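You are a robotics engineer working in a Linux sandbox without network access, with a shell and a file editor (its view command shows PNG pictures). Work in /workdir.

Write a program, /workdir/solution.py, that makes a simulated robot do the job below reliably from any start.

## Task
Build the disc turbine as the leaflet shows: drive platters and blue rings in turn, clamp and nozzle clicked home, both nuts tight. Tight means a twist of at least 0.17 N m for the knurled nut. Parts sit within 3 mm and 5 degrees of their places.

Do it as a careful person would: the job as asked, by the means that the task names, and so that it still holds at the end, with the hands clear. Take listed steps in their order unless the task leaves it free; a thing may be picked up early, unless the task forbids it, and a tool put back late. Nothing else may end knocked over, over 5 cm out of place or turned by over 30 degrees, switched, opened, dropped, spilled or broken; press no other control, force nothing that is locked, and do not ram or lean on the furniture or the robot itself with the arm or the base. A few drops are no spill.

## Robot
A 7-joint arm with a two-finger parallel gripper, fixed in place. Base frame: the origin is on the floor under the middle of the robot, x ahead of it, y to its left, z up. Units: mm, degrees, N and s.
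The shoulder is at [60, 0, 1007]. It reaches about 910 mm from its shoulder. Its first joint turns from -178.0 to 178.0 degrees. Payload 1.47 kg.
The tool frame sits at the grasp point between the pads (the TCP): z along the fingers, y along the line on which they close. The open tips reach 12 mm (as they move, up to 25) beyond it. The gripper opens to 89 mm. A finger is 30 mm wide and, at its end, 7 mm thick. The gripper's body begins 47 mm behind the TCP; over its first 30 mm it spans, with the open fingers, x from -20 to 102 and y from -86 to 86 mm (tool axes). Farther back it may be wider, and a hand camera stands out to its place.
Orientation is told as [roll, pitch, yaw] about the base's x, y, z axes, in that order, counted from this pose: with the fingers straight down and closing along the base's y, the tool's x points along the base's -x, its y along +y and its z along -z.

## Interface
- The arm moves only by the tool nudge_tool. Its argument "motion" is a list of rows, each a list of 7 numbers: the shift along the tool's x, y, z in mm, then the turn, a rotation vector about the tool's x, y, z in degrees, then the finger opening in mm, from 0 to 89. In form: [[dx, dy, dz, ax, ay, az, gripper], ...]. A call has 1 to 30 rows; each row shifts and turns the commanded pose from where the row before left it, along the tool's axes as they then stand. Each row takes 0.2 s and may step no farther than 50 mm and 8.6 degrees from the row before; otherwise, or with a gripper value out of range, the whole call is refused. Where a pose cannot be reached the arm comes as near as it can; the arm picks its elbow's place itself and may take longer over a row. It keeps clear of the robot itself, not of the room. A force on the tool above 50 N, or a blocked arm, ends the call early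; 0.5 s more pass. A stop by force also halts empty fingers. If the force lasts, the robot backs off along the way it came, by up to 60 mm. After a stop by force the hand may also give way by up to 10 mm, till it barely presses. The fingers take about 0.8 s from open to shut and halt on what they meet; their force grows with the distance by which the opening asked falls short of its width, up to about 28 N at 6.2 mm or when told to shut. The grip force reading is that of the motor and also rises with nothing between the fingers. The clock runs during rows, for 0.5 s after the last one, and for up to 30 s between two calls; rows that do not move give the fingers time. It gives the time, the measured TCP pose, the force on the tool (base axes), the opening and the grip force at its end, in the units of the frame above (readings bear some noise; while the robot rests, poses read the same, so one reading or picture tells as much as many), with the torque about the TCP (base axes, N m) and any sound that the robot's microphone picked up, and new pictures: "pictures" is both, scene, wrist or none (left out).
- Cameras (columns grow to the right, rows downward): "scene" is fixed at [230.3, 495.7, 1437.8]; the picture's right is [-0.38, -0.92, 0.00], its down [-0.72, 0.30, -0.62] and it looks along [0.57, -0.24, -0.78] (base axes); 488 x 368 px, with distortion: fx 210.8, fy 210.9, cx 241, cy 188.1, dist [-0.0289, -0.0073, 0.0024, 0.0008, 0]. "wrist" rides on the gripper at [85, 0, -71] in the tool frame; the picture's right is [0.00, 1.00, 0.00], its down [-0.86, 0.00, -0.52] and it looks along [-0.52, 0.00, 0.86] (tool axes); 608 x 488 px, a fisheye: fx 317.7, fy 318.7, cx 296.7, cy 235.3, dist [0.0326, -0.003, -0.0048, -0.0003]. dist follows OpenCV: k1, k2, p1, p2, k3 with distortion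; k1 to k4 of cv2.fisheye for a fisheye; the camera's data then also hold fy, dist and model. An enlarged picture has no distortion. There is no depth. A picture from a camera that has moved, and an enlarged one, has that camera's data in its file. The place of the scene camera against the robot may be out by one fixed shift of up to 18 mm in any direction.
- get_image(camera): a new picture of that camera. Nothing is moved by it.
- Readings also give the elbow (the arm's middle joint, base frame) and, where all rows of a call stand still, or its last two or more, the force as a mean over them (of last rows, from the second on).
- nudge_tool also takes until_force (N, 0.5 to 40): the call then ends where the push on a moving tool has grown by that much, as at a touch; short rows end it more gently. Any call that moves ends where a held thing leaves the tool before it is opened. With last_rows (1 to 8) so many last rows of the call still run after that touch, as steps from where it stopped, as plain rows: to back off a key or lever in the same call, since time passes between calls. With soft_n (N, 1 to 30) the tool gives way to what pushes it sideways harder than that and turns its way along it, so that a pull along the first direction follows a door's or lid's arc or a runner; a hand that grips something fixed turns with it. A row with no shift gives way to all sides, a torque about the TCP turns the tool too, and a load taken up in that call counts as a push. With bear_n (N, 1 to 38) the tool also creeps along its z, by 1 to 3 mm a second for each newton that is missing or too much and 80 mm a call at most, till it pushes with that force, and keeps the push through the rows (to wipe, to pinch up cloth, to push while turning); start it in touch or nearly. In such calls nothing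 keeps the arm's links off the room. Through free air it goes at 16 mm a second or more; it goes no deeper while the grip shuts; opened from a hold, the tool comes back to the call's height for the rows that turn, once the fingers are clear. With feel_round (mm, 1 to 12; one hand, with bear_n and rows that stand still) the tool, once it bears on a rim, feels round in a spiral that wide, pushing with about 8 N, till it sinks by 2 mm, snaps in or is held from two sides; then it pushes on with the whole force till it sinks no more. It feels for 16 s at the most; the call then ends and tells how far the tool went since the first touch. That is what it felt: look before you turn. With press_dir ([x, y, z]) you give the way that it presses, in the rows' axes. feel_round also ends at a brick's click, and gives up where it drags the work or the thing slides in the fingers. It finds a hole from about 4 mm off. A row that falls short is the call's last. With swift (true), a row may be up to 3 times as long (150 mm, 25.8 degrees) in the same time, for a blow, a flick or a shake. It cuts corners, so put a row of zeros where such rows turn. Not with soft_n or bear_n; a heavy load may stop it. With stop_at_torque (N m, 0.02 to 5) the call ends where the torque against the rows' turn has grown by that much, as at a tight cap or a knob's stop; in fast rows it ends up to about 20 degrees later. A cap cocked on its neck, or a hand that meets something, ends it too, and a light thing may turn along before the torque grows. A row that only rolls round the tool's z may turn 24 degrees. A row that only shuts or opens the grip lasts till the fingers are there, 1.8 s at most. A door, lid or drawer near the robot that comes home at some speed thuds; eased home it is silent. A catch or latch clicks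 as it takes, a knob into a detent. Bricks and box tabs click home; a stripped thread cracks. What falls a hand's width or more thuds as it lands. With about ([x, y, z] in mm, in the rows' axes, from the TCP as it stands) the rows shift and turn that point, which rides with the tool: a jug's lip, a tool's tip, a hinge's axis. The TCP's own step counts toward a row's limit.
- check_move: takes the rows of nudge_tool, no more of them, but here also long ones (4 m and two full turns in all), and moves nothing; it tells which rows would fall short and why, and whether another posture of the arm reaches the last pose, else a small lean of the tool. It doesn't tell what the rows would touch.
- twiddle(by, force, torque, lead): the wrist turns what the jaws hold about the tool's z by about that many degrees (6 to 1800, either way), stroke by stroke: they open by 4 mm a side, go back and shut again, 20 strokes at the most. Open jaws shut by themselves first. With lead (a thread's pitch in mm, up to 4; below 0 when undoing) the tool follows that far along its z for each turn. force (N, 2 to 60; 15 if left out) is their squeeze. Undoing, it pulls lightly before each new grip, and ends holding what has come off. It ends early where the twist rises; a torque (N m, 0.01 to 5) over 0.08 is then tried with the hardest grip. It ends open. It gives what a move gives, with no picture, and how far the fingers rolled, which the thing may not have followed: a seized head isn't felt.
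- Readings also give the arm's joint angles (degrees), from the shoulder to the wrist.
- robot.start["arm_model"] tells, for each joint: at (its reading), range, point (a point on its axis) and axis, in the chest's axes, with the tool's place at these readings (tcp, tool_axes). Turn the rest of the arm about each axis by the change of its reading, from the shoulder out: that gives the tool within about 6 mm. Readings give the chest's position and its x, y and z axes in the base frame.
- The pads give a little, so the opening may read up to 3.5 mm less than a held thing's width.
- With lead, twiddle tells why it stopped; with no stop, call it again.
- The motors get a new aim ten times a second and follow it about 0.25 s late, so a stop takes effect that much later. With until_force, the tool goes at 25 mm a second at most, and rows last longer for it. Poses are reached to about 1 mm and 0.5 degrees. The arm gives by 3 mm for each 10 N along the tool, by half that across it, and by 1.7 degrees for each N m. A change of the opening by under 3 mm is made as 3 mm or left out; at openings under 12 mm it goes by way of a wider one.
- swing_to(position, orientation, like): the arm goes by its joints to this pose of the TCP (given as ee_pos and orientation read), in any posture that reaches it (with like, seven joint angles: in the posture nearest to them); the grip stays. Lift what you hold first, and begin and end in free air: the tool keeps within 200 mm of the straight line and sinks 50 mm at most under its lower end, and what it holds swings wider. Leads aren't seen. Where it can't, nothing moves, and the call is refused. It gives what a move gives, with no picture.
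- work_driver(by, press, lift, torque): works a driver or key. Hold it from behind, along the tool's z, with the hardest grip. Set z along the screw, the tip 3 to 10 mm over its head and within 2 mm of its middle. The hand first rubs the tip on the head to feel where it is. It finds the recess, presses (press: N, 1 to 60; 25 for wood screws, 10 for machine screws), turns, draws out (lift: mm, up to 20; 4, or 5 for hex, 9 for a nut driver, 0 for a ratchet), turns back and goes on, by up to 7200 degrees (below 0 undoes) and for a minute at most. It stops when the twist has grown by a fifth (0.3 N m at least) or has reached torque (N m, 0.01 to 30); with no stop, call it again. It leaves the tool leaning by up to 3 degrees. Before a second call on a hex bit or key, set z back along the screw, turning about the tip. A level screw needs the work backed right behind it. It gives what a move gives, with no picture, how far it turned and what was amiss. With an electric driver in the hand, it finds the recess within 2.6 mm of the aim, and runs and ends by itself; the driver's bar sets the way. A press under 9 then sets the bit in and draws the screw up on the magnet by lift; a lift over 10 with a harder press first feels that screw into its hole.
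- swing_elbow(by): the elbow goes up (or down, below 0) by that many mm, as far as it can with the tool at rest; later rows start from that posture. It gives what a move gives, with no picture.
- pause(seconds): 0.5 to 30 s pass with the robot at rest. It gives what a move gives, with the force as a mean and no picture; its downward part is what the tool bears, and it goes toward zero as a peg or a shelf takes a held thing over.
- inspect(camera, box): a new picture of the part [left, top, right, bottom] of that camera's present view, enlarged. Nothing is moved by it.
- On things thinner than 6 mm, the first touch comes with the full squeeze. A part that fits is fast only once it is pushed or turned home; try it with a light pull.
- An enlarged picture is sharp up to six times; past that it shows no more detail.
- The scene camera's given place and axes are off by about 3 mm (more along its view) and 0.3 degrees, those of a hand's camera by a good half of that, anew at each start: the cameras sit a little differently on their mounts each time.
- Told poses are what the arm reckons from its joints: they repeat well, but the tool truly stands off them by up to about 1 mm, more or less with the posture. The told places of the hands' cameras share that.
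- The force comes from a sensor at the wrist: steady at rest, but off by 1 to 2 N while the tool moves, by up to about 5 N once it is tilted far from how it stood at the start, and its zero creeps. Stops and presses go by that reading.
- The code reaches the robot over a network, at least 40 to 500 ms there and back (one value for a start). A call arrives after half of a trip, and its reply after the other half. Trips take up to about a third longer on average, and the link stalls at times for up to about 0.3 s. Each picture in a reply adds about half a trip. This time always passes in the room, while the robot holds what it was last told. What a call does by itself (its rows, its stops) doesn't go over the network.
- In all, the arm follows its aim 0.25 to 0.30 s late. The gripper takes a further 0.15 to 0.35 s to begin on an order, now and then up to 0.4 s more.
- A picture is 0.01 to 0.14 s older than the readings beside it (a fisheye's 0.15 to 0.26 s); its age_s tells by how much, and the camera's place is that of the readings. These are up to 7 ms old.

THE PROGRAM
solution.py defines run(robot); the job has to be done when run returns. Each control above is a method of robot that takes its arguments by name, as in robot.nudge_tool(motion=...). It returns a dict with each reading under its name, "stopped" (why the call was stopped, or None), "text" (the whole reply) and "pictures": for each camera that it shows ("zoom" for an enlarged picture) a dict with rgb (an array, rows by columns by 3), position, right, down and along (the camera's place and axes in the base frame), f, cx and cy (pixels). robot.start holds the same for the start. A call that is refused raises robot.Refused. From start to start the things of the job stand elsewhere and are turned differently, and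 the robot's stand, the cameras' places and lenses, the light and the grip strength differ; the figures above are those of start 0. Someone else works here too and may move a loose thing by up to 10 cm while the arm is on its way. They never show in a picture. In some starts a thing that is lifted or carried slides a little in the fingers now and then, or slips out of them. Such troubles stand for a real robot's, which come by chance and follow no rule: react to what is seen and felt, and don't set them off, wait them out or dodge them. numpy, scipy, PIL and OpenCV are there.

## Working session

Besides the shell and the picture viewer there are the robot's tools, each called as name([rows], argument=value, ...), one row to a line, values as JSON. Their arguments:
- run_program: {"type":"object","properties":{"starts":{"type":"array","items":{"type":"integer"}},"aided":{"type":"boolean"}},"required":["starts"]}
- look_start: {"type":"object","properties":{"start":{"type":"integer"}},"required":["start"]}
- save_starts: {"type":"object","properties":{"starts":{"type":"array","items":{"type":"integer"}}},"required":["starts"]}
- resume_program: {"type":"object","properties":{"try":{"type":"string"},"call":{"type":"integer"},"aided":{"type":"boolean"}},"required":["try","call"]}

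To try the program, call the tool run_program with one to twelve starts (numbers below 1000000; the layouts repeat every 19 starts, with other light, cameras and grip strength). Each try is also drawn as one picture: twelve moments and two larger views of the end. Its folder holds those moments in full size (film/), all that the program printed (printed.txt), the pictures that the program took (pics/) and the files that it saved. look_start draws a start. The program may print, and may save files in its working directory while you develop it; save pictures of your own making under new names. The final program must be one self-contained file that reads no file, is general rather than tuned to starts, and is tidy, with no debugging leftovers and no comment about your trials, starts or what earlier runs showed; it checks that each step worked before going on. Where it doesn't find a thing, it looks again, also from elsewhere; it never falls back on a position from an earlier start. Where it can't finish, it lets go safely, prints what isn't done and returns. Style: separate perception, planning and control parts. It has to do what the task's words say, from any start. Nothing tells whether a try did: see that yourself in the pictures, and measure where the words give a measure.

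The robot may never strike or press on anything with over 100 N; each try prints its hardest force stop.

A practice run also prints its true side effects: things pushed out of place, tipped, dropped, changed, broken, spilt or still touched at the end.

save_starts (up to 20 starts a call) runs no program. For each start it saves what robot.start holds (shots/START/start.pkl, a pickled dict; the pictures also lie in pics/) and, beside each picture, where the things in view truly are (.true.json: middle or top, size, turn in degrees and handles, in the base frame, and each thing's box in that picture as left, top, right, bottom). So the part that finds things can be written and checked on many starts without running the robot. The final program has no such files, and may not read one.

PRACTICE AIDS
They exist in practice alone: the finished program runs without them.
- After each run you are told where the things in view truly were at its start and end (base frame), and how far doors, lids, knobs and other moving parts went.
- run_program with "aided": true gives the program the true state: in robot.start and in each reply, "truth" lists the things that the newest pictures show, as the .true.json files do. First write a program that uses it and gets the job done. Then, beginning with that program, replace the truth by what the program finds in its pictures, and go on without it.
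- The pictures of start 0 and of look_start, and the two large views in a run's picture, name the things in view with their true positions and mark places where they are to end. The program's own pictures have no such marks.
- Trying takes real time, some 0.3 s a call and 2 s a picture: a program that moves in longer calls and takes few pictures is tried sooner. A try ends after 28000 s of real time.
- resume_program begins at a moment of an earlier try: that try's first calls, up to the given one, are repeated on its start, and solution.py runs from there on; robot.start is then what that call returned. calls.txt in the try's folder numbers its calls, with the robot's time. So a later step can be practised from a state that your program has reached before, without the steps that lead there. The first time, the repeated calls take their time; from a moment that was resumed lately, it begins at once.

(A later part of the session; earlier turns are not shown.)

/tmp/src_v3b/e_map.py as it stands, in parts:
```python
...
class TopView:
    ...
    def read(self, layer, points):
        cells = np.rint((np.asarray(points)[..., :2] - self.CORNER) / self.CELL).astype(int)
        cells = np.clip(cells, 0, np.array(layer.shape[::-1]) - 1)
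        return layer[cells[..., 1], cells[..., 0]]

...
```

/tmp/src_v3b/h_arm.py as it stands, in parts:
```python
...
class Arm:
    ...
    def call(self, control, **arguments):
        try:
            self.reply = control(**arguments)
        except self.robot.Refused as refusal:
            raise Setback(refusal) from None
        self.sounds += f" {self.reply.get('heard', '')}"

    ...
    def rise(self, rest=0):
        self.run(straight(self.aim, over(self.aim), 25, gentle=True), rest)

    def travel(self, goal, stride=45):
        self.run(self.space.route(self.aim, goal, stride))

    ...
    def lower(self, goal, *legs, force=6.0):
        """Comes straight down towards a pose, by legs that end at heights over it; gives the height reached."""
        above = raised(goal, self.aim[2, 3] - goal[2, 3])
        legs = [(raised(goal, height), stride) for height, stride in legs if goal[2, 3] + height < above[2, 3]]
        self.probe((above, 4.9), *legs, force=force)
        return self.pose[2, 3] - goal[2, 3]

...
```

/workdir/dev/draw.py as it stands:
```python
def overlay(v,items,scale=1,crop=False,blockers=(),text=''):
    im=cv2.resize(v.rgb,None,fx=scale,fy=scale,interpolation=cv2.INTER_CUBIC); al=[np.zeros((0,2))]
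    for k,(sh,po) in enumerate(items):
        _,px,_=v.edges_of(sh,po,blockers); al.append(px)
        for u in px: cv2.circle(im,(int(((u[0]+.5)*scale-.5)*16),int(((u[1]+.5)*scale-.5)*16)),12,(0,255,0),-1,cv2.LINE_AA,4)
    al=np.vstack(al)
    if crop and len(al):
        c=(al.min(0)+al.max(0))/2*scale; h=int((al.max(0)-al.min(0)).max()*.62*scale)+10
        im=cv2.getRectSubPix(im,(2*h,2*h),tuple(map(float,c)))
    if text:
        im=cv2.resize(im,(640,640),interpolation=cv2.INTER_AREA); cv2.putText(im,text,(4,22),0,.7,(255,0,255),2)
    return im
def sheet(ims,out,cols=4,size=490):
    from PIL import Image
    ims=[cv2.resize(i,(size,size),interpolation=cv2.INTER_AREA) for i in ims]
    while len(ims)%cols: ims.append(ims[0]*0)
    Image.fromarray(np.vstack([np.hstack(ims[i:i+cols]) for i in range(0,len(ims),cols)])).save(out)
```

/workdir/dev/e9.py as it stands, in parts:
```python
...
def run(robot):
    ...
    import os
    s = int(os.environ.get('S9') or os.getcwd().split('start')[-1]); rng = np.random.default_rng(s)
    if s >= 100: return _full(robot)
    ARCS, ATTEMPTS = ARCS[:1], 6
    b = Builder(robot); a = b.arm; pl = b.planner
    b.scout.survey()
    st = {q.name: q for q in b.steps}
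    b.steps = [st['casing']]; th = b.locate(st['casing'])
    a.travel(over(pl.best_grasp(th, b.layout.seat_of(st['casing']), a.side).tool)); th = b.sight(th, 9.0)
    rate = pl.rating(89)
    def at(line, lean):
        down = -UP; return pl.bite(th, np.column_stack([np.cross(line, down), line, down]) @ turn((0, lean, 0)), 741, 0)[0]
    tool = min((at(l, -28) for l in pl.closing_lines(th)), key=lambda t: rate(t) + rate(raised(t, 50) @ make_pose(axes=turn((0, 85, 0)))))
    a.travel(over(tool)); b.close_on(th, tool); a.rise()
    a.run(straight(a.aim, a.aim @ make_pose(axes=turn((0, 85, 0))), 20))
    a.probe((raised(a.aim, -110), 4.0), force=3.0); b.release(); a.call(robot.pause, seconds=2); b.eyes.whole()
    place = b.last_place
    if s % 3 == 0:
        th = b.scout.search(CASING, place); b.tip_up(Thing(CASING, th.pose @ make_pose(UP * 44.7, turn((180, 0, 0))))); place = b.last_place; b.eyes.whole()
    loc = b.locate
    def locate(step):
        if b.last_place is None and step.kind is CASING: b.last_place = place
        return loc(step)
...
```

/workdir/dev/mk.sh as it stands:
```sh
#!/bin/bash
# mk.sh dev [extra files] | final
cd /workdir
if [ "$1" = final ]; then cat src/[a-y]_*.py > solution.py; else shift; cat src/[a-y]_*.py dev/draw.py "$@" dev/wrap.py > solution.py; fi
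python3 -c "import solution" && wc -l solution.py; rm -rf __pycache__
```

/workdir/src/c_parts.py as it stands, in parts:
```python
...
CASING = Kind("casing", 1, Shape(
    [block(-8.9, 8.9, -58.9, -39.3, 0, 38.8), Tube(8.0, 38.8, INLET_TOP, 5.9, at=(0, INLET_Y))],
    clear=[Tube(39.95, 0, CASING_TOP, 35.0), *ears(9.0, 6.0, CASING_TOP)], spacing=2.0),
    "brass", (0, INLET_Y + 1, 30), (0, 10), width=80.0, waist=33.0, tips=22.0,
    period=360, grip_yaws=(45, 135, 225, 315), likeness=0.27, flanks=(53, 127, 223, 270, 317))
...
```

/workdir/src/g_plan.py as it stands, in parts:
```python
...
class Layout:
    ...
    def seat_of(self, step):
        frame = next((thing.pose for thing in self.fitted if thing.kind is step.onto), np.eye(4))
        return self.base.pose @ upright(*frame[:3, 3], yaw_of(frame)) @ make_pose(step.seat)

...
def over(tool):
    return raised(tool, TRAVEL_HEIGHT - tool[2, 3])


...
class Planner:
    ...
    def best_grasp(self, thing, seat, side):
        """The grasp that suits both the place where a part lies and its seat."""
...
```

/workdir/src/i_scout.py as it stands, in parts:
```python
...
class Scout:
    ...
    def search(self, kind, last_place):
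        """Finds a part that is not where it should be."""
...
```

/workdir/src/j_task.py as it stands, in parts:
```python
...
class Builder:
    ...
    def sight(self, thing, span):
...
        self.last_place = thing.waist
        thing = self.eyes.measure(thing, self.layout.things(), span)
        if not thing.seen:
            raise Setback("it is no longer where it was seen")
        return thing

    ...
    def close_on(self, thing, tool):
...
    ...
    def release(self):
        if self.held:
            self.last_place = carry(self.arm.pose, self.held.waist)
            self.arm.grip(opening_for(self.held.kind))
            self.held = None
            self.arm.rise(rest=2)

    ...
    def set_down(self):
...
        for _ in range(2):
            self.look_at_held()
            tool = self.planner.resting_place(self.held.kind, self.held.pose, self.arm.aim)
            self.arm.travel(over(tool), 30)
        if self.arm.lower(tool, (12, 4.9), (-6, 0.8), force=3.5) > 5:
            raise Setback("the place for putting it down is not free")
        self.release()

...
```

```bash
cd /workdir; python3 - <<'E'
s=open('dev/e9.py').read()
s=s.replace("    a.travel(over(pl.best_grasp(th, b.layout.seat_of(st['casing']), a.side).tool)); th = b.sight(th, 9.0)\n","""    a.opening = 89.0; a.travel(over(pl.best_grasp(th, b.layout.seat_of(st['casing']), a.side).tool))
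    try: th = b.sight(th, 9.0); a.call(robot.pause, seconds=1)
    except Setback: th = b.scout.search(CASING, th.waist)
""")
s=s.replace("""    tool = min((at(""","""    for _ in range(2):
      tool = min((at(""").replace("""    a.travel(over(tool)); b.close_on(th, tool); a.rise()
""","""      try: a.travel(over(tool)); a.lower(tool, (45, 4.9)); b.sight(th, 3.0); b.close_on(th, tool); a.rise(); break
      except Setback: b.release(); a.rise(); th = b.scout.search(CASING, th.waist)
""")
open('dev/e9.py','w').write(s)
E
grep -A12 "^   stock" runs/019_start53/printed.txt | sed -e 's/ F=.* w=/ w=/; s/ J=.*//' | cut -c1-150 | tail -12;  dev/mk.sh dev dev/e9.py; S9=54 timeout 500 python3 dev/smoke.py 016_start47 3 0.0 2>&1 | grep -v "^#\|^  " | tail -3 | cut -c1-200 | sed 's/  */ /g'
```

```text
   grasps 4 cost 1.7 lean 0 side 64 0.0s
#33 r13 nudge_tool {'motion': 19} t=85.6 p=[449.2, -102.5, 879.8] o=[-0.1, 0.0, -169.3] w=14.4 g=0.1
#34 r3 inspect
       truth pack cover [567, -210, 744, 0] y0.0
     fit casing score 0.54 at [ 449.84 -103.74  739.98] yaw 145.9 tilt 0.0 change [ 0.25 -1.04 -0.35  0.   -0.   -0.16]
#35 r3 nudge_tool {'motion': 22} t=91.1 p=[449.8, -105.5, 880.4] o=[0.0, -27.9, 101.0] w=14.4 g=0.0
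#36 r5 nudge_tool {'motion': 23, 'until_force': 6.0} t=96.3 p=[449.0, -105.2, 782.3] o=[0.0, -27.9, 101.0] w=14.4 g=0.1
   lower [-1.  -0.4 -1.2]
#37 r2 nudge_tool {'motion': 1} t=97.6 p=[449.0, -105.1, 782.3] o=[0.0, -27.9, 101.0] w=0.0 g=19.6
Traceback (most recent call last):
  File "solution.py", line 2144, in run
    try: _run(_Proxy(robot))
2153 solution.py
== cover
drop: at [704. 286. 874.]
cover: dropped for the test
```

run_program(starts=[53,54,55,56], aided=true)

```text
start 53: the program ran to its end; ended at 349 s after 109 calls; force stops 0; side effects: none; picture: runs/020_start53/film.png
truly, at the start (base frame, mm): turbine base middle [620.0, 188.0, 779.0], turned -74.0 degrees; rotor hub middle [508.0, 154.0, 759.0], turned 0.0 degrees; drive platter middle [498.0, 428.0, 762.0], turned -91.0 degrees; spacer ring middle [437.0, 32.0, 760.0], turned -90.0 degrees; drive platter middle [540.0, 336.0, 762.0], turned -91.0 degrees; spacer ring middle [495.0, 32.0, 760.0], turned -90.0 degrees; drive platter middle [584.0, 428.0, 762.0], turned -91.0 degrees; spacer ring middle [553.0, 32.0, 760.0], turned -90.0 degrees; drive platter middle [626.0, 335.0, 762.0], turned -91.0 degrees; spacer ring middle [611.0, 32.0, 760.0], turned -90.0 degrees; drive platter middle [670.0, 427.0, 762.0], turned -91.0 degrees; turbine casing middle [456.0, -95.0, 762.0], turned 146.0 degrees; turbine cover middle [708.0, -107.0, 751.0], turned -104.0 degrees; platter clamp middle [748.0, 18.0, 745.0], turned 169.0 degrees; air nozzle middle [498.0, 232.0, 756.0], turned 133.0 degrees; knurled nut middle [434.0, 171.0, 750.0], turned 163.0 degrees
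truly, at the end (base frame, mm): turbine base middle [620.0, 188.0, 779.0], turned -74.0 degrees; rotor hub middle [508.0, 154.0, 759.0], turned 0.0 degrees; drive platter middle [498.0, 428.0, 762.0], turned -91.0 degrees; spacer ring middle [437.0, 32.0, 760.0], turned -90.0 degrees; drive platter middle [540.0, 336.0, 762.0], turned -91.0 degrees; spacer ring middle [495.0, 33.0, 760.0], turned -90.0 degrees; drive platter middle [584.0, 428.0, 762.0], turned -91.0 degrees; spacer ring middle [558.0, 38.0, 760.0], turned -81.0 degrees; drive platter middle [626.0, 335.0, 762.0], turned -91.0 degrees; spacer ring middle [611.0, 33.0, 764.0], turned -36.0 degrees; drive platter middle [670.0, 427.0, 762.0], turned -91.0 degrees; turbine casing middle [592.0, 14.0, 794.0], turned -30.0 degrees; turbine cover middle [708.0, -107.0, 751.0], turned -104.0 degrees; platter clamp middle [748.0, 18.0, 745.0], turned 169.0 degrees; knurled nut middle [434.0, 171.0, 750.0], turned 163.0 degrees; knurled nut middle [442.0, 124.0, 750.0], turned 175.0 degrees
    ~~~~~~~~~^^^^^^^^^^^^
  File "solution.py", line 1718, in complete
    self.fetch(step)
    ~~~~~~~~~~^^^^^^
  File "solution.py", line 1751, in fetch
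    thing = self.locate(step)
  File "solution.py", line 2056, in locate
    return loc(step)
  File "solution.py", line 1773, in locate
    thing = self.scout.search(step.kind, self.last_place)
  File "solution.py", line 1683, in search
    raise Defeat(f"the {kind.name} was not found")
<run_path>.Defeat: the casing was not found

                                                                                                                                                                                                                                                                                                                                                                                                                                                                                                                                                                                                                                                                                                                                                                                                                                                                                                                                                                                                                                                                                                                                                                                                                                                                                                                                                                                                                                                                                                                                                                                                                                                                                                                                                                                                                                                                                                                                                                                                                                                                       real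 1442 calls 110

start 54: the program ran to its end; ended at 393 s after 99 calls; force stops 0; side effects: turbine casing on the floor; picture: runs/020_start54/film.png
truly, at the start (base frame, mm): turbine base middle [417.0, 197.0, 779.0], turned 52.0 degrees; rotor hub middle [457.0, 519.0, 759.0], turned -96.0 degrees; drive platter middle [194.0, 328.0, 762.0], turned -45.0 degrees; spacer ring middle [497.0, 119.0, 760.0], turned -50.0 degrees; drive platter middle [290.0, 293.0, 762.0], turned -45.0 degrees; spacer ring middle [542.0, 156.0, 760.0], turned -50.0 degrees; drive platter middle [255.0, 388.0, 762.0], turned -45.0 degrees; spacer ring middle [586.0, 192.0, 760.0], turned -50.0 degrees; drive platter middle [351.0, 353.0, 762.0], turned -45.0 degrees; spacer ring middle [631.0, 229.0, 760.0], turned -50.0 degrees; drive platter middle [316.0, 449.0, 762.0], turned -45.0 degrees; turbine casing middle [576.0, 9.0, 762.0], turned 37.0 degrees; turbine cover middle [718.0, 78.0, 751.0], turned -37.0 degrees; platter clamp middle [617.0, 332.0, 745.0], turned -123.0 degrees; air nozzle middle [561.0, 406.0, 756.0], turned -134.0 degrees; knurled nut middle [501.0, 398.0, 750.0], turned -62.0 degrees
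truly, at the end (base frame, mm): turbine base middle [417.0, 197.0, 779.0], turned 52.0 degrees; rotor hub middle [457.0, 519.0, 759.0], turned -96.0 degrees; drive platter middle [194.0, 328.0, 762.0], turned -45.0 degrees; spacer ring middle [497.0, 119.0, 760.0], turned -50.0 degrees; drive platter middle [290.0, 293.0, 762.0], turned -45.0 degrees; spacer ring middle [542.0, 156.0, 760.0], turned -50.0 degrees; drive platter middle [255.0, 388.0, 762.0], turned -45.0 degrees; spacer ring middle [586.0, 192.0, 760.0], turned -50.0 degrees; drive platter middle [351.0, 353.0, 762.0], turned -45.0 degrees; spacer ring middle [631.0, 229.0, 760.0], turned -50.0 degrees; drive platter middle [316.0, 449.0, 762.0], turned -45.0 degrees; turbine casing middle [734.0, -405.0, 22.0], turned -122.0 degrees; turbine cover middle [718.0, 78.0, 751.0], turned -37.0 degrees; platter clamp middle [617.0, 332.0, 745.0], turned -123.0 degrees; air nozzle middle [561.0, 406.0, 756.0], turned -134.0 degrees; knurled nut middle [501.0, 398.0, 750.0], turned -62.0 degrees
    767.29] tilt 0 127s
Traceback (most recent call last):
  File "solution.py", line 2148, in run
    try: _run(_Proxy(robot))
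         ~~~~^^^^^^^^^^^^^^^
  File "solution.py", line 2052, in run
    th = b.scout.search(CASING, place); b.tip_up(Thing(CASING, th.pose @ make_pose(UP * 44.7, turn((180, 0, 0))))); place = b.last_place; b.eyes.whole()
  File "solution.py", line 1683, in search
    raise Defeat(f"the {kind.name} was not found")
<run_path>.Defeat: the casing was not found

                                                                                                                                                                                                                                                                                                                                                                                                                                                                                                                                                                                                                                                                                                                                                                                                                                                                                                                                                                                                                                                                                                                                                                                                                                                                                                                                                                                                                                                                                                                                                                                                                                                                                                                                                                                                                                                                                                                                                                                                                                                                       real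 1742 calls 100

start 55: the program ran to its end; ended at 1306 s after 418 calls; force stops 0; side effects: none; picture: runs/020_start55/film.png
truly, at the start (base frame, mm): turbine base middle [527.0, 218.0, 779.0], turned -47.0 degrees; rotor hub middle [453.0, 86.0, 759.0], turned -125.0 degrees; drive platter middle [333.0, 359.0, 762.0], turned -44.0 degrees; spacer ring middle [534.0, 13.0, 760.0], turned -45.0 degrees; drive platter middle [429.0, 327.0, 762.0], turned -44.0 degrees; spacer ring middle [575.0, 54.0, 760.0], turned -45.0 degrees; drive platter middle [393.0, 422.0, 762.0], turned -44.0 degrees; spacer ring middle [616.0, 95.0, 760.0], turned -45.0 degrees; drive platter middle [489.0, 389.0, 762.0], turned -44.0 degrees; spacer ring middle [657.0, 136.0, 760.0], turned -45.0 degrees; drive platter middle [452.0, 484.0, 762.0], turned -44.0 degrees; turbine casing middle [655.0, -79.0, 762.0], turned -129.0 degrees; turbine cover middle [765.0, 83.0, 751.0], turned 142.0 degrees; platter clamp middle [712.0, 16.0, 745.0], turned 37.0 degrees; air nozzle middle [708.0, 222.0, 756.0], turned 108.0 degrees; knurled nut middle [643.0, 260.0, 750.0], turned -55.0 degrees
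truly, at the end (base frame, mm): turbine base middle [527.0, 218.0, 779.0], turned -47.0 degrees; rotor hub middle [453.0, 86.0, 759.0], turned -125.0 degrees; drive platter middle [333.0, 359.0, 762.0], turned -44.0 degrees; spacer ring middle [534.0, 13.0, 760.0], turned -45.0 degrees; drive platter middle [429.0, 327.0, 762.0], turned -44.0 degrees; spacer ring middle [575.0, 54.0, 760.0], turned -45.0 degrees; drive platter middle [393.0, 422.0, 762.0], turned -44.0 degrees; spacer ring middle [621.0, 94.0, 760.0], turned -61.0 degrees; drive platter middle [489.0, 389.0, 762.0], turned -44.0 degrees; spacer ring middle [659.0, 132.0, 760.0], turned -38.0 degrees; drive platter middle [452.0, 484.0, 762.0], turned -44.0 degrees; turbine casing middle [535.0, 225.0, 777.0], turned -47.0 degrees; turbine cover middle [528.0, 218.0, 811.0], turned 133.0 degrees; platter clamp middle [712.0, 16.0, 745.0], turned 37.0 degrees; air nozzle middle [651.0, 12.0, 756.0], turned -120.0 degrees; knurled nut middle [645.0, 260.0, 750.0], turned -55.0 degrees
3, 116, -16, 46, -78] mean force: [-0.37, -0.18, 0.07]
#417 r2 nudge_tool {'motion': 6} t=1305.9 p=[527.2, 217.5, 880.0] o=[0.0, -0.1, -65.3] F=[-0.4, -0.2, -0.2] T=[0.04, -0.03, 0.0] w=41.9 g=0.0 J=[-7, 17, 35, 114, -12, 53, -81] mean force: [-0.34, -0.24, -0.06]
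#418 r2 inspect
       truth turbine cover [528, 218, 811, 0] y133.0
     fit cover score 0.78 at [528.45 217.59 799.15] yaw 132.9 tilt 0.1 change [  0.69   0.33 -14.49  -0.1   -0.05   0.13]
   error [ 0.7   0.31 -0.49] 0.1
                                                                                                                                                                                                                                                                                                                                                                                                                                                                                                                                                                                                                                                                                                                                                                                                                                                                                                                                                                                                                                                                                                                                                                                                                                                                                                                                                                                                                                                                                                                                                                                                                                                                                                                                                                                                                                                                                                                                                                                                                                                                       real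 3219 calls 419

start 56: the program ran to its end; ended at 1563 s after 466 calls; force stops 0; side effects: none; picture: runs/020_start56/film.png
truly, at the start (base frame, mm): turbine base middle [486.0, 401.0, 779.0], turned -52.0 degrees; rotor hub middle [490.0, 139.0, 759.0], turned -42.0 degrees; drive platter middle [237.0, 492.0, 762.0], turned -46.0 degrees; spacer ring middle [551.0, 231.0, 760.0], turned -39.0 degrees; drive platter middle [331.0, 455.0, 762.0], turned -46.0 degrees; spacer ring middle [587.0, 276.0, 760.0], turned -39.0 degrees; drive platter middle [299.0, 552.0, 762.0], turned -46.0 degrees; spacer ring middle [624.0, 321.0, 760.0], turned -39.0 degrees; drive platter middle [393.0, 515.0, 762.0], turned -46.0 degrees; spacer ring middle [660.0, 366.0, 760.0], turned -39.0 degrees; drive platter middle [361.0, 611.0, 762.0], turned -46.0 degrees; turbine casing middle [625.0, 124.0, 762.0], turned -60.0 degrees; turbine cover middle [761.0, 285.0, 751.0], turned -139.0 degrees; platter clamp middle [402.0, 188.0, 745.0], turned -154.0 degrees; air nozzle middle [444.0, 298.0, 756.0], turned 28.0 degrees; knurled nut middle [400.0, 286.0, 750.0], turned -66.0 degrees
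truly, at the end (base frame, mm): turbine base middle [486.0, 401.0, 779.0], turned -52.0 degrees; rotor hub middle [489.0, 139.0, 759.0], turned -41.0 degrees; drive platter middle [237.0, 492.0, 762.0], turned -46.0 degrees; spacer ring middle [551.0, 230.0, 760.0], turned -39.0 degrees; drive platter middle [331.0, 455.0, 762.0], turned -46.0 degrees; spacer ring middle [587.0, 276.0, 760.0], turned -39.0 degrees; drive platter middle [299.0, 552.0, 762.0], turned -46.0 degrees; spacer ring middle [624.0, 321.0, 760.0], turned -39.0 degrees; drive platter middle [393.0, 515.0, 762.0], turned -46.0 degrees; drive platter middle [361.0, 611.0, 762.0], turned -46.0 degrees; turbine casing middle [479.0, 396.0, 777.0], turned 128.0 degrees; turbine cover middle [486.0, 402.0, 811.0], turned -52.0 degrees; platter clamp middle [402.0, 188.0, 745.0], turned -154.0 degrees; air nozzle middle [452.0, 221.0, 756.0], turned -122.0 degrees; knurled nut middle [399.0, 286.0, 750.0], turned -67.0 degrees; knurled nut middle [461.0, 623.0, 750.0], turned -93.0 degrees
[35, 32, 4, 96, 16, 55, -108] mean force: [1.02, -0.5, 0.57]
#465 r2 nudge_tool {'motion': 6} t=1562.7 p=[489.5, 398.6, 879.9] o=[0.3, 15.0, -43.4] F=[1.0, -0.5, 0.4] T=[0.08, 0.14, 0.01] w=41.7 g=0.1 J=[35, 28, 4, 94, 15, 61, -106] mean force: [1.03, -0.49, 0.46]
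#466 r2 inspect
       truth turbine cover [486, 402, 811, 0] y-52.0
     fit cover score 0.67 at [485.75 402.65 799.42] yaw 128.3 tilt 0.1 change [ -0.06   0.63 -14.31  -0.02   0.11   0.13]
   error [-0.08  0.62 -0.31] 0.1
                                                                                                                                                                                                                                                                                                                                                                                                                                                                                                                                                                                                                                                                                                                                                                                                                                                                                                                                                                                                                                                                                                                                                                                                                                                                                                                                                                                                                                                                                                                                                                                                                                                                                                                                                                                                                                                                                                                                                                                                                                                                       real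 3941 calls 467
```

```bash
cd /workdir; ls; ls runs | tail -20; wc -l src/*.py; cat dev/mk.sh; cat dev/e9.py; cat dev/log.sh
```

```text
dev
pics
runs
shots
solution.py
src
start0
tab.py
017_start123
017_start43
017_start45
017_start46
017_start47
017_start49
018_start191
018_start198
018_start200
018_start201
018_start202
018_start204
019_start53
019_start54
019_start55
019_start56
020_start53
020_start54
020_start55
020_start56
   123 src/a_head.py
   165 src/b_solids.py
   135 src/c_parts.py
   160 src/d_view.py
   151 src/e_fit.py
   200 src/e_map.py
   105 src/f_eyes.py
   382 src/g_plan.py
   135 src/h_arm.py
   129 src/i_scout.py
   322 src/j_task.py
  2007 total
#!/bin/bash
# mk.sh dev [extra files] | final
cd /workdir
if [ "$1" = final ]; then cat src/[a-y]_*.py > solution.py; else shift; cat src/[a-y]_*.py dev/draw.py "$@" dev/wrap.py > solution.py; fi
python3 -c "import solution" && wc -l solution.py; rm -rf __pycache__


_full = run
def run(robot):
    global ARCS, ATTEMPTS
    import os
    s = int(os.environ.get('S9') or os.getcwd().split('start')[-1]); rng = np.random.default_rng(s)
    if s >= 100: return _full(robot)
    ARCS, ATTEMPTS = ARCS[:1], 6
    b = Builder(robot); a = b.arm; pl = b.planner
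    b.scout.survey()
    st = {q.name: q for q in b.steps}
    b.steps = [st['casing']]; th = b.locate(st['casing'])
    a.opening = 89.0; a.travel(over(pl.best_grasp(th, b.layout.seat_of(st['casing']), a.side).tool))
    try: th = b.sight(th, 9.0); a.call(robot.pause, seconds=1)
    except Setback: th = b.scout.search(CASING, th.waist)
    rate = pl.rating(89)
    def at(line, lean):
        down = -UP; return pl.bite(th, np.column_stack([np.cross(line, down), line, down]) @ turn((0, lean, 0)), 741, 0)[0]
    for _ in range(2):
      tool = min((at(l, -28) for l in pl.closing_lines(th)), key=lambda t: rate(t) + rate(raised(t, 50) @ make_pose(axes=turn((0, 85, 0)))))
      try: a.travel(over(tool)); a.lower(tool, (45, 4.9)); b.sight(th, 3.0); b.close_on(th, tool); a.rise(); break
      except Setback: b.release(); a.rise(); th = b.scout.search(CASING, th.waist)
    a.run(straight(a.aim, a.aim @ make_pose(axes=turn((0, 85, 0))), 20))
    a.probe((raised(a.aim, -110), 4.0), force=3.0); b.release(); a.call(robot.pause, seconds=2); b.eyes.whole()
    place = b.last_place
    if s % 3 == 0:
        th = b.scout.search(CASING, place); b.tip_up(Thing(CASING, th.pose @ make_pose(UP * 44.7, turn((180, 0, 0))))); place = b.last_place; b.eyes.whole()
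    loc = b.locate
    def locate(step):
        if b.last_place is None and step.kind is CASING: b.last_place = place
        return loc(step)
    b.locate = locate
    b.complete(st['casing'])
    state = {'n': None}; follow = a.follow
    def dropping(poses, openings=None, **o):
        if state['n'] is not None and b.held and len(poses) > 3:
            state['n'] -= 1
            if state['n'] < 0:
                state['n'] = None
                k = min(int(rng.integers(6, 9)), len(poses) - 1)
                follow(poses[:k + 2], ([a.opening] * (k - 1) + [opening_for(b.held.kind)] * 3)[:len(poses)], **o)
                a.call(robot.pause, seconds=2); b.eyes.whole()
                print(f'drop: at {a.pose[:3,3].round()}')
                return 'dropped for the test'
        return follow(poses, openings, **o)
    a.follow = dropping
    for name in ('nozzle', 'cover'):
        state['n'] = int(rng.choice([0, 1]))
        b.steps = [st[name]]
        try: b.complete(st[name])
        except Defeat as e: print('defeat:', e); b.withdraw()
#!/bin/bash
# log.sh run step end-pattern first-line
sed -n "/== $2/,/$3/p" /workdir/runs/$1/printed.txt | sed -e 's/mean force: \[[^]]*\]//; s/; the commanded pose.*//; s/the force on the tool changed by as much as was asked/FORCE/; s/nudge_tool//; s/ J=\[[^]]*\]//; s/ t=[0-9.]*//; s/ r[0-9]* / /' -e "s/'motion': //; s/'until_force'/uf/; s/, /,/g; s/ g=[0-9.]*//; s/  */ /g" | grep -v 'inspect$\|get_image$' | cut -c1-${W:-190} | tail -n +${4:-1}
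```

```bash
cd /workdir; cat src/j_task.py
```

```text
ATTEMPTS = 14
TIGHT_TWISTS = np.linspace(0.28, 0.2, 12)  # N m; each time the fingers slip on the nut, the next one is tried
ENTRY_SHIFTS = [np.zeros(3)] * 2 + [radius * heading(137.5 * k) for k, radius in enumerate(np.linspace(0.5, 1.6, 9))]


class Builder:
    """Does the steps of the leaflet, and checks each."""

    def __init__(self, robot):
        self.layout, space = Layout(), Workspace(robot.start)
        self.arm = Arm(robot, space)
        self.eyes = Eyes(robot, self.arm)
        self.planner = Planner(space, self.layout)
        self.scout = Scout(self.arm, self.eyes, self.planner)
        self.steps = assembly_steps()
        self.held = None        # the part between the fingers, told in the tool frame
        self.on_seat = False    # whether the present part is on its pin or in its socket
        self.last_place = None  # where it was last known to be

    def build(self):
        self.scout.survey()
        while self.steps:
            self.complete(self.steps[0])
            self.steps.pop(0)

    def complete(self, step):
        """Does one step; after a setback it goes on from wherever the part then is."""
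        self.on_seat, self.last_place, self.arm.sounds, self.planner.failed = False, None, "", []
        for attempt in range(ATTEMPTS):
            try:
                self.arm.unwind(self.layout.base.pose)
                if not self.on_seat:
                    self.fetch(step)
                if not self.on_seat:
                    self.insert(step)
                if step.fastening:
                    self.fasten(step)
                self.release()
                return self.check(step, tolerance=min(1.8 + 0.4 * attempt, 3.0))
            except Setback as setback:
                print(f"{step.name}: {setback}")
                self.retreat(step)
        raise Defeat(f"the {step.name} could not be fitted")

    def retreat(self, step):
        """Gets the hand back to travel height after a setback."""
        with suppress(Setback):
            if self.held and (self.on_seat or not self.arm.holds(step.kind)):
                self.on_seat = flat_distance(self.arm.pose @ self.held.pose, self.layout.seat_of(step)) < 6
                self.release()
            self.arm.rise(rest=2)

    def withdraw(self):
        """Puts down what the hand still holds and takes it clear."""
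        with suppress(Setback):
            if self.held:
                self.set_down()
        self.arm.follow(straight(self.arm.aim, raised(over(self.arm.aim), 60), 25, gentle=True))

    # ---- taking a part ----

    def fetch(self, step):
        """Gets hold of the part so that it can be fitted; one that lies on its side is first stood up."""
        for _ in range(8):
            if not self.held:
                thing = self.locate(step)
                if self.on_seat:
                    return
                self.take(thing, self.layout.seat_of(step))
            elif self.can_be_fitted(step):
                return
            else:
                self.set_down()
        raise Setback("it could not be stood up")

    def can_be_fitted(self, step):
        _, cost = self.planner.fitting(step.kind, self.held.pose, self.layout.seat_of(step), self.arm.side)
        within_leans = LEANS[0] - 5 < slant_of(self.held.pose) < LEANS[-1] + 5
        return tilt_of(self.arm.aim @ self.held.pose) < 8 or (cost < AWKWARD and within_leans)

    def locate(self, step):
        """The part for a step: the one that was begun with, if there is one, else the nearest."""
        waiting = [thing for thing in self.layout.loose if thing.kind is step.kind]
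        if self.last_place is None and waiting:
            thing = min(waiting, key=lambda thing: self.planner.space.polar(thing.pose)[1])
            self.layout.loose.remove(thing)
            return thing
        thing = self.scout.search(step.kind, self.last_place)
        gap = thing.pose[:3, 3] - self.layout.seat_of(step)[:3, 3]
        self.on_seat = np.linalg.norm(gap[:2]) < 2.5 and gap[2] < step.landing + 1.8 and tilt_of(thing.pose) < 10
        return thing

    def sight(self, thing, span):
        """Measures a waiting part anew."""
        self.last_place = thing.waist
        thing = self.eyes.measure(thing, self.layout.things(), span)
        if not thing.seen:
            raise Setback("it is no longer where it was seen")
        return thing

    def take(self, thing, seat):
        """Picks a part up, measuring it twice on the way down."""
        self.last_place, failed = thing.waist, self.planner.failed
        if thing.kind.flanks and abs(tilt_of(thing.pose) - 90) < 30:
            return self.tip_up(thing)
        grasp = self.planner.best_grasp(thing, seat, self.arm.side)
        if len(failed) >= (1 if grasp.cost > 2 * AWKWARD else 3):
            return self.drag(thing)
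        hold, self.arm.opening = inverse(grasp.tool) @ thing.pose, grasp.opening
        self.arm.travel(over(grasp.tool))
        thing = self.sight(thing, 9.0)
        if thing.kind is NOZZLE:  # its flats show only from near by
            grasp = self.planner.best_grasp(thing, seat, self.arm.side)
            hold, self.arm.opening = inverse(grasp.tool) @ thing.pose, grasp.opening
            self.arm.travel(over(grasp.tool))
        tool = thing.pose @ inverse(hold)
        failed.append(tool)
        clearance = thing.points[:, 2].max() + 35 - tool[2, 3]
        if self.arm.lower(tool, (clearance, 4.9), (clearance, 1), (clearance, 1)) > clearance + 3:
            raise Setback("the hand met something")
        thing = self.sight(thing, 3.0)
        self.close_on(thing, thing.pose @ inverse(hold))
        lifted = raised(self.arm.aim, 9)
        self.arm.run(straight(self.arm.aim, lifted, 3.1) + straight(lifted, over(lifted), 20, gentle=True), rest=0)
        failed.clear()

    def drag(self, thing):
        """Draws a part that the fingers cannot get round into the open."""
        tool, shift = self.planner.dragging(thing)
        self.planner.failed.clear()
        self.arm.opening = 0.0
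        self.arm.travel(over(tool))
        if self.arm.lower(tool, (5, 4.9), (-4, 1.0), force=3.0) < 4:
            self.arm.wipe(shift)
            self.last_place = thing.waist + 0.6 * shift
        self.arm.rise()

    def tip_up(self, thing):
        """Rights a part that lies on its side and is too wide for the fingers that way."""
        start, end = self.planner.tipping(thing, self.arm.side)
        self.arm.opening = 0.0
        self.arm.travel(over(start))
        short = self.arm.lower(start, (0, 4.0), force=4.0)
        self.arm.ease_off()
        if short < 25 and not self.arm.probe((end, 3.0)):
            self.last_place = carry(thing.pose, -UP * thing.kind.width / 2)
        self.arm.rise(rest=5)

    def close_on(self, thing, tool):
        """Comes down to a grasp and checks by the opening that the part is held."""
        if self.arm.lower(tool, (5, 4.9), (0, 2.0)) > 2.5:
            raise Setback("the fingers met something")
        self.arm.grip(PLATTER.width - 9 if thing.kind is PLATTER else 0)  # shut fingers would reach under a platter
        hold = inverse(self.arm.pose) @ thing.pose
        hold[1, 3] -= carry(inverse(self.arm.pose), thing.waist)[1]
        self.held = Thing(thing.kind, hold)
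        if not self.arm.holds(thing.kind):
            raise Setback("the fingers did not close on it")

    def release(self):
        if self.held:
            self.last_place = carry(self.arm.pose, self.held.waist)
            self.arm.grip(opening_for(self.held.kind))
            self.held = None
            self.arm.rise(rest=2)

    def look_at_held(self):
        """Measures how the part now sits between the fingers."""
        kind = self.held.kind
        if not self.arm.holds(kind):
            raise Setback("it has slipped out")
        held = self.eyes.measure_held(kind, self.held.pose, 4)
        if held.score < 1.2 * kind.likeness:
            held = max(held, self.eyes.measure_held(kind, self.held.pose, 11), key=lambda thing: thing.score)
        if held.score > 0.7 * kind.likeness:
            self.held.pose = inverse(self.arm.pose) @ held.pose
        return Thing(kind, self.arm.pose @ self.held.pose)

    def set_down(self):
        """Puts the held part on a free place of the bench."""
        for _ in range(2):
            self.look_at_held()
            tool = self.planner.resting_place(self.held.kind, self.held.pose, self.arm.aim)
            self.arm.travel(over(tool), 30)
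        if self.arm.lower(tool, (12, 4.9), (-6, 0.8), force=3.5) > 5:
            raise Setback("the place for putting it down is not free")
        self.release()

    # ---- fitting it ----

    def insert(self, step):
        """Brings the held part over its seat and lowers it; where it meets the pin's end, it is aimed anew."""
        for _ in range(3):
            spin, _ = self.planner.fitting(step.kind, self.held.pose, self.layout.seat_of(step), self.arm.side)
            self.arm.travel(over(self.layout.seat_of(step) @ spin @ inverse(self.held.pose)), 30)
            if self.scout.track_base(self.look_at_held()):
                break
        legs = [(step.depth + 3, 4.9), (step.landing - 6, 1.0)]
        if step.depth > 13:
            legs[1:1] = [(step.depth - 3, 1.0), (4, 3.0)]
        for shift in ENTRY_SHIFTS:
            tool = shifted(self.layout.seat_of(step) @ spin @ inverse(self.held.pose), shift)
            short = self.arm.lower(tool, *legs)
            if step.landing + 3 < short < step.depth - 3:
                short = self.arm.lower(tool, *legs)
            if short < max(step.depth - 3, (step.depth + step.landing) / 2, 3.3):
                self.arm.ease_off()
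                self.on_seat = True
                return
            self.arm.run(straight(self.arm.aim, raised(self.arm.aim, 6), 3.1))
            self.look_at_held()
        raise Setback("it did not go in")

    def fasten(self, step):
        """Brings a part that is on its pin or in its socket home."""
        if step.fastening == "thread":
            if not self.held or lean_of(self.arm.aim) > 3:
                self.regrip(step)
            return self.screw_down()
        if step.fastening == "plug" and not self.arm.clicked:  # it has to be held, for it does not stand by itself
            if not self.held:
                self.regrip(step)
            self.push_home()
        self.release()
        for _ in range(3):
            if not self.arm.clicked:
                self.press_on_top(step)
        if not self.arm.clicked:
            print(f"{step.name}: no click was heard under the full push")

    def sight_on_seat(self, step):
        """The part of this step as it sits on its pin or in its socket."""
        seat = self.layout.seat_of(step)
        if lean_of(self.arm.aim) > 15 or flat_distance(self.arm.aim, seat) > 30:
            self.arm.travel(self.planner.viewpoints(seat[:3, 3])[self.arm.side > 180])
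        thing = self.eyes.measure_seated(step.kind, seat, step.depth, self.layout.things())
        if not thing.seen or tilt_of(thing.pose) > 12 or any(map(thing.is_same, self.layout.things())):
            self.on_seat, self.last_place = False, seat[:3, 3]
            raise Setback("it is not on its seat")
        return thing

    def regrip(self, step):
        """Takes a part that is on its seat with upright fingers, and bears on it."""
        self.release()
        thing = self.sight_on_seat(step)
        thing.pose = upright(*thing.waist[:2], thing.pose[2, 3], yaw_of(thing.pose))
        tool = self.planner.upright_grasp(thing).tool
        self.arm.opening = opening_for(step.kind)
        self.arm.travel(over(tool))
        self.close_on(thing, tool)
        self.arm.probe((raised(self.arm.aim, self.layout.seat_of(step)[2, 3] - thing.pose[2, 3] - 6), 1.0), force=5.0)
        self.arm.ease_off()

    def press_on_top(self, step):
        """Presses a part home with the finger tips."""
        thing = self.sight_on_seat(step)
        self.arm.opening = 16.0 if step.kind is CLAMP else 0.0
        tool = self.planner.pressing(carry(thing.pose, UP * step.kind.shape.height), self.arm.opening, self.arm.side)
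        self.arm.travel(over(tool))
        if self.arm.lower(tool, (4, 4.9), (-4, 1.0), force=4.0) > 4:
            raise Setback("the fingers met something")
        self.push_home()
        self.arm.rise()
        self.arm.grip(opening_for(step.kind))

    def push_home(self):
        """Pushes in stages till a click is heard, steering against the arm's sideways give."""
        start = self.arm.pose
        inwards = -heading(self.planner.space.polar(start)[0])
        for _ in range(12):
            if self.arm.clicked or self.arm.force[2] > 33 or start[2, 3] - self.arm.pose[2, 3] > 8:
                break
            steer = (0.7 * (start[:3, 3] - self.arm.pose[:3, 3]) + 0.3 * self.arm.force) * LEVEL
            if self.arm.follow(straight(self.arm.aim, shifted(self.arm.aim, steer + inwards - 2.5 * UP), 2.0)):
                break
        self.arm.ease_off()

    def screw_down(self):
        """Runs the nut down with a light grip, stroke by stroke, and tightens it with a firm one."""
        start, axis, roll = self.arm.aim, make_pose(self.held.waist), self.arm.joints[6]
        back, forth = self.planner.stroke(start, -140 - roll, 140 - roll)
        middle, light, sunk = (back + forth) / 2, self.arm.width - 2.5, 0.0

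        def rolled(last, stride):
            first = middle + wrap(yaw_of(inverse(start) @ self.arm.aim) - middle)
            angles = np.linspace(first, last, int(abs(last - first) / stride) + 2)
            return [start @ axis @ upright(0, 0, sunk, angle) @ inverse(axis) for angle in angles]

        def stroke(opening, last, stride, torque):
            poses = [self.arm.aim, *rolled(back, 23.5)]
            reason = self.arm.follow(poses + poses[-1:] * 2, [NUT.width + 7] * (len(poses) + 1) + [opening])
            reason = reason or self.arm.follow(rolled(last, stride)[1:], stop_at_torque=torque - min(self.arm.twist, 0))
            if reason and "torque" not in reason:
                raise Setback(reason)
            return bool(reason)

        for twist in TIGHT_TWISTS.tolist():
            while sunk < 9 and not stroke(light, forth, 23.5, 0.07):
                sunk += THREAD_PITCH * (forth - back) / 360
            if stroke(0.0, min(back + 58, forth), 2.0, twist):
                return
        raise Setback("it did not come tight")

    def check(self, step, tolerance):
        """Looks whether the part sits on its seat, with the hand off it."""
        thing = self.sight_on_seat(step)
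        gap = thing.pose[:3, 3] - self.layout.seat_of(step)[:3, 3]
        if np.linalg.norm(gap[:2]) > 3 or abs(gap[2]) > tolerance or tilt_of(thing.pose) > 4.5:
            if not step.fastening:
                self.regrip(step)
            raise Setback("it does not sit right")
        self.layout.add_fitted(thing)


def run(robot):
    builder = Builder(robot)
    try:
        builder.build()
        print("The turbine is built.")
    except (Setback, Defeat) as reason:
        print(f"Giving up: {reason}. Not done: {', '.join(step.name for step in builder.steps)}.")
    builder.withdraw()
```

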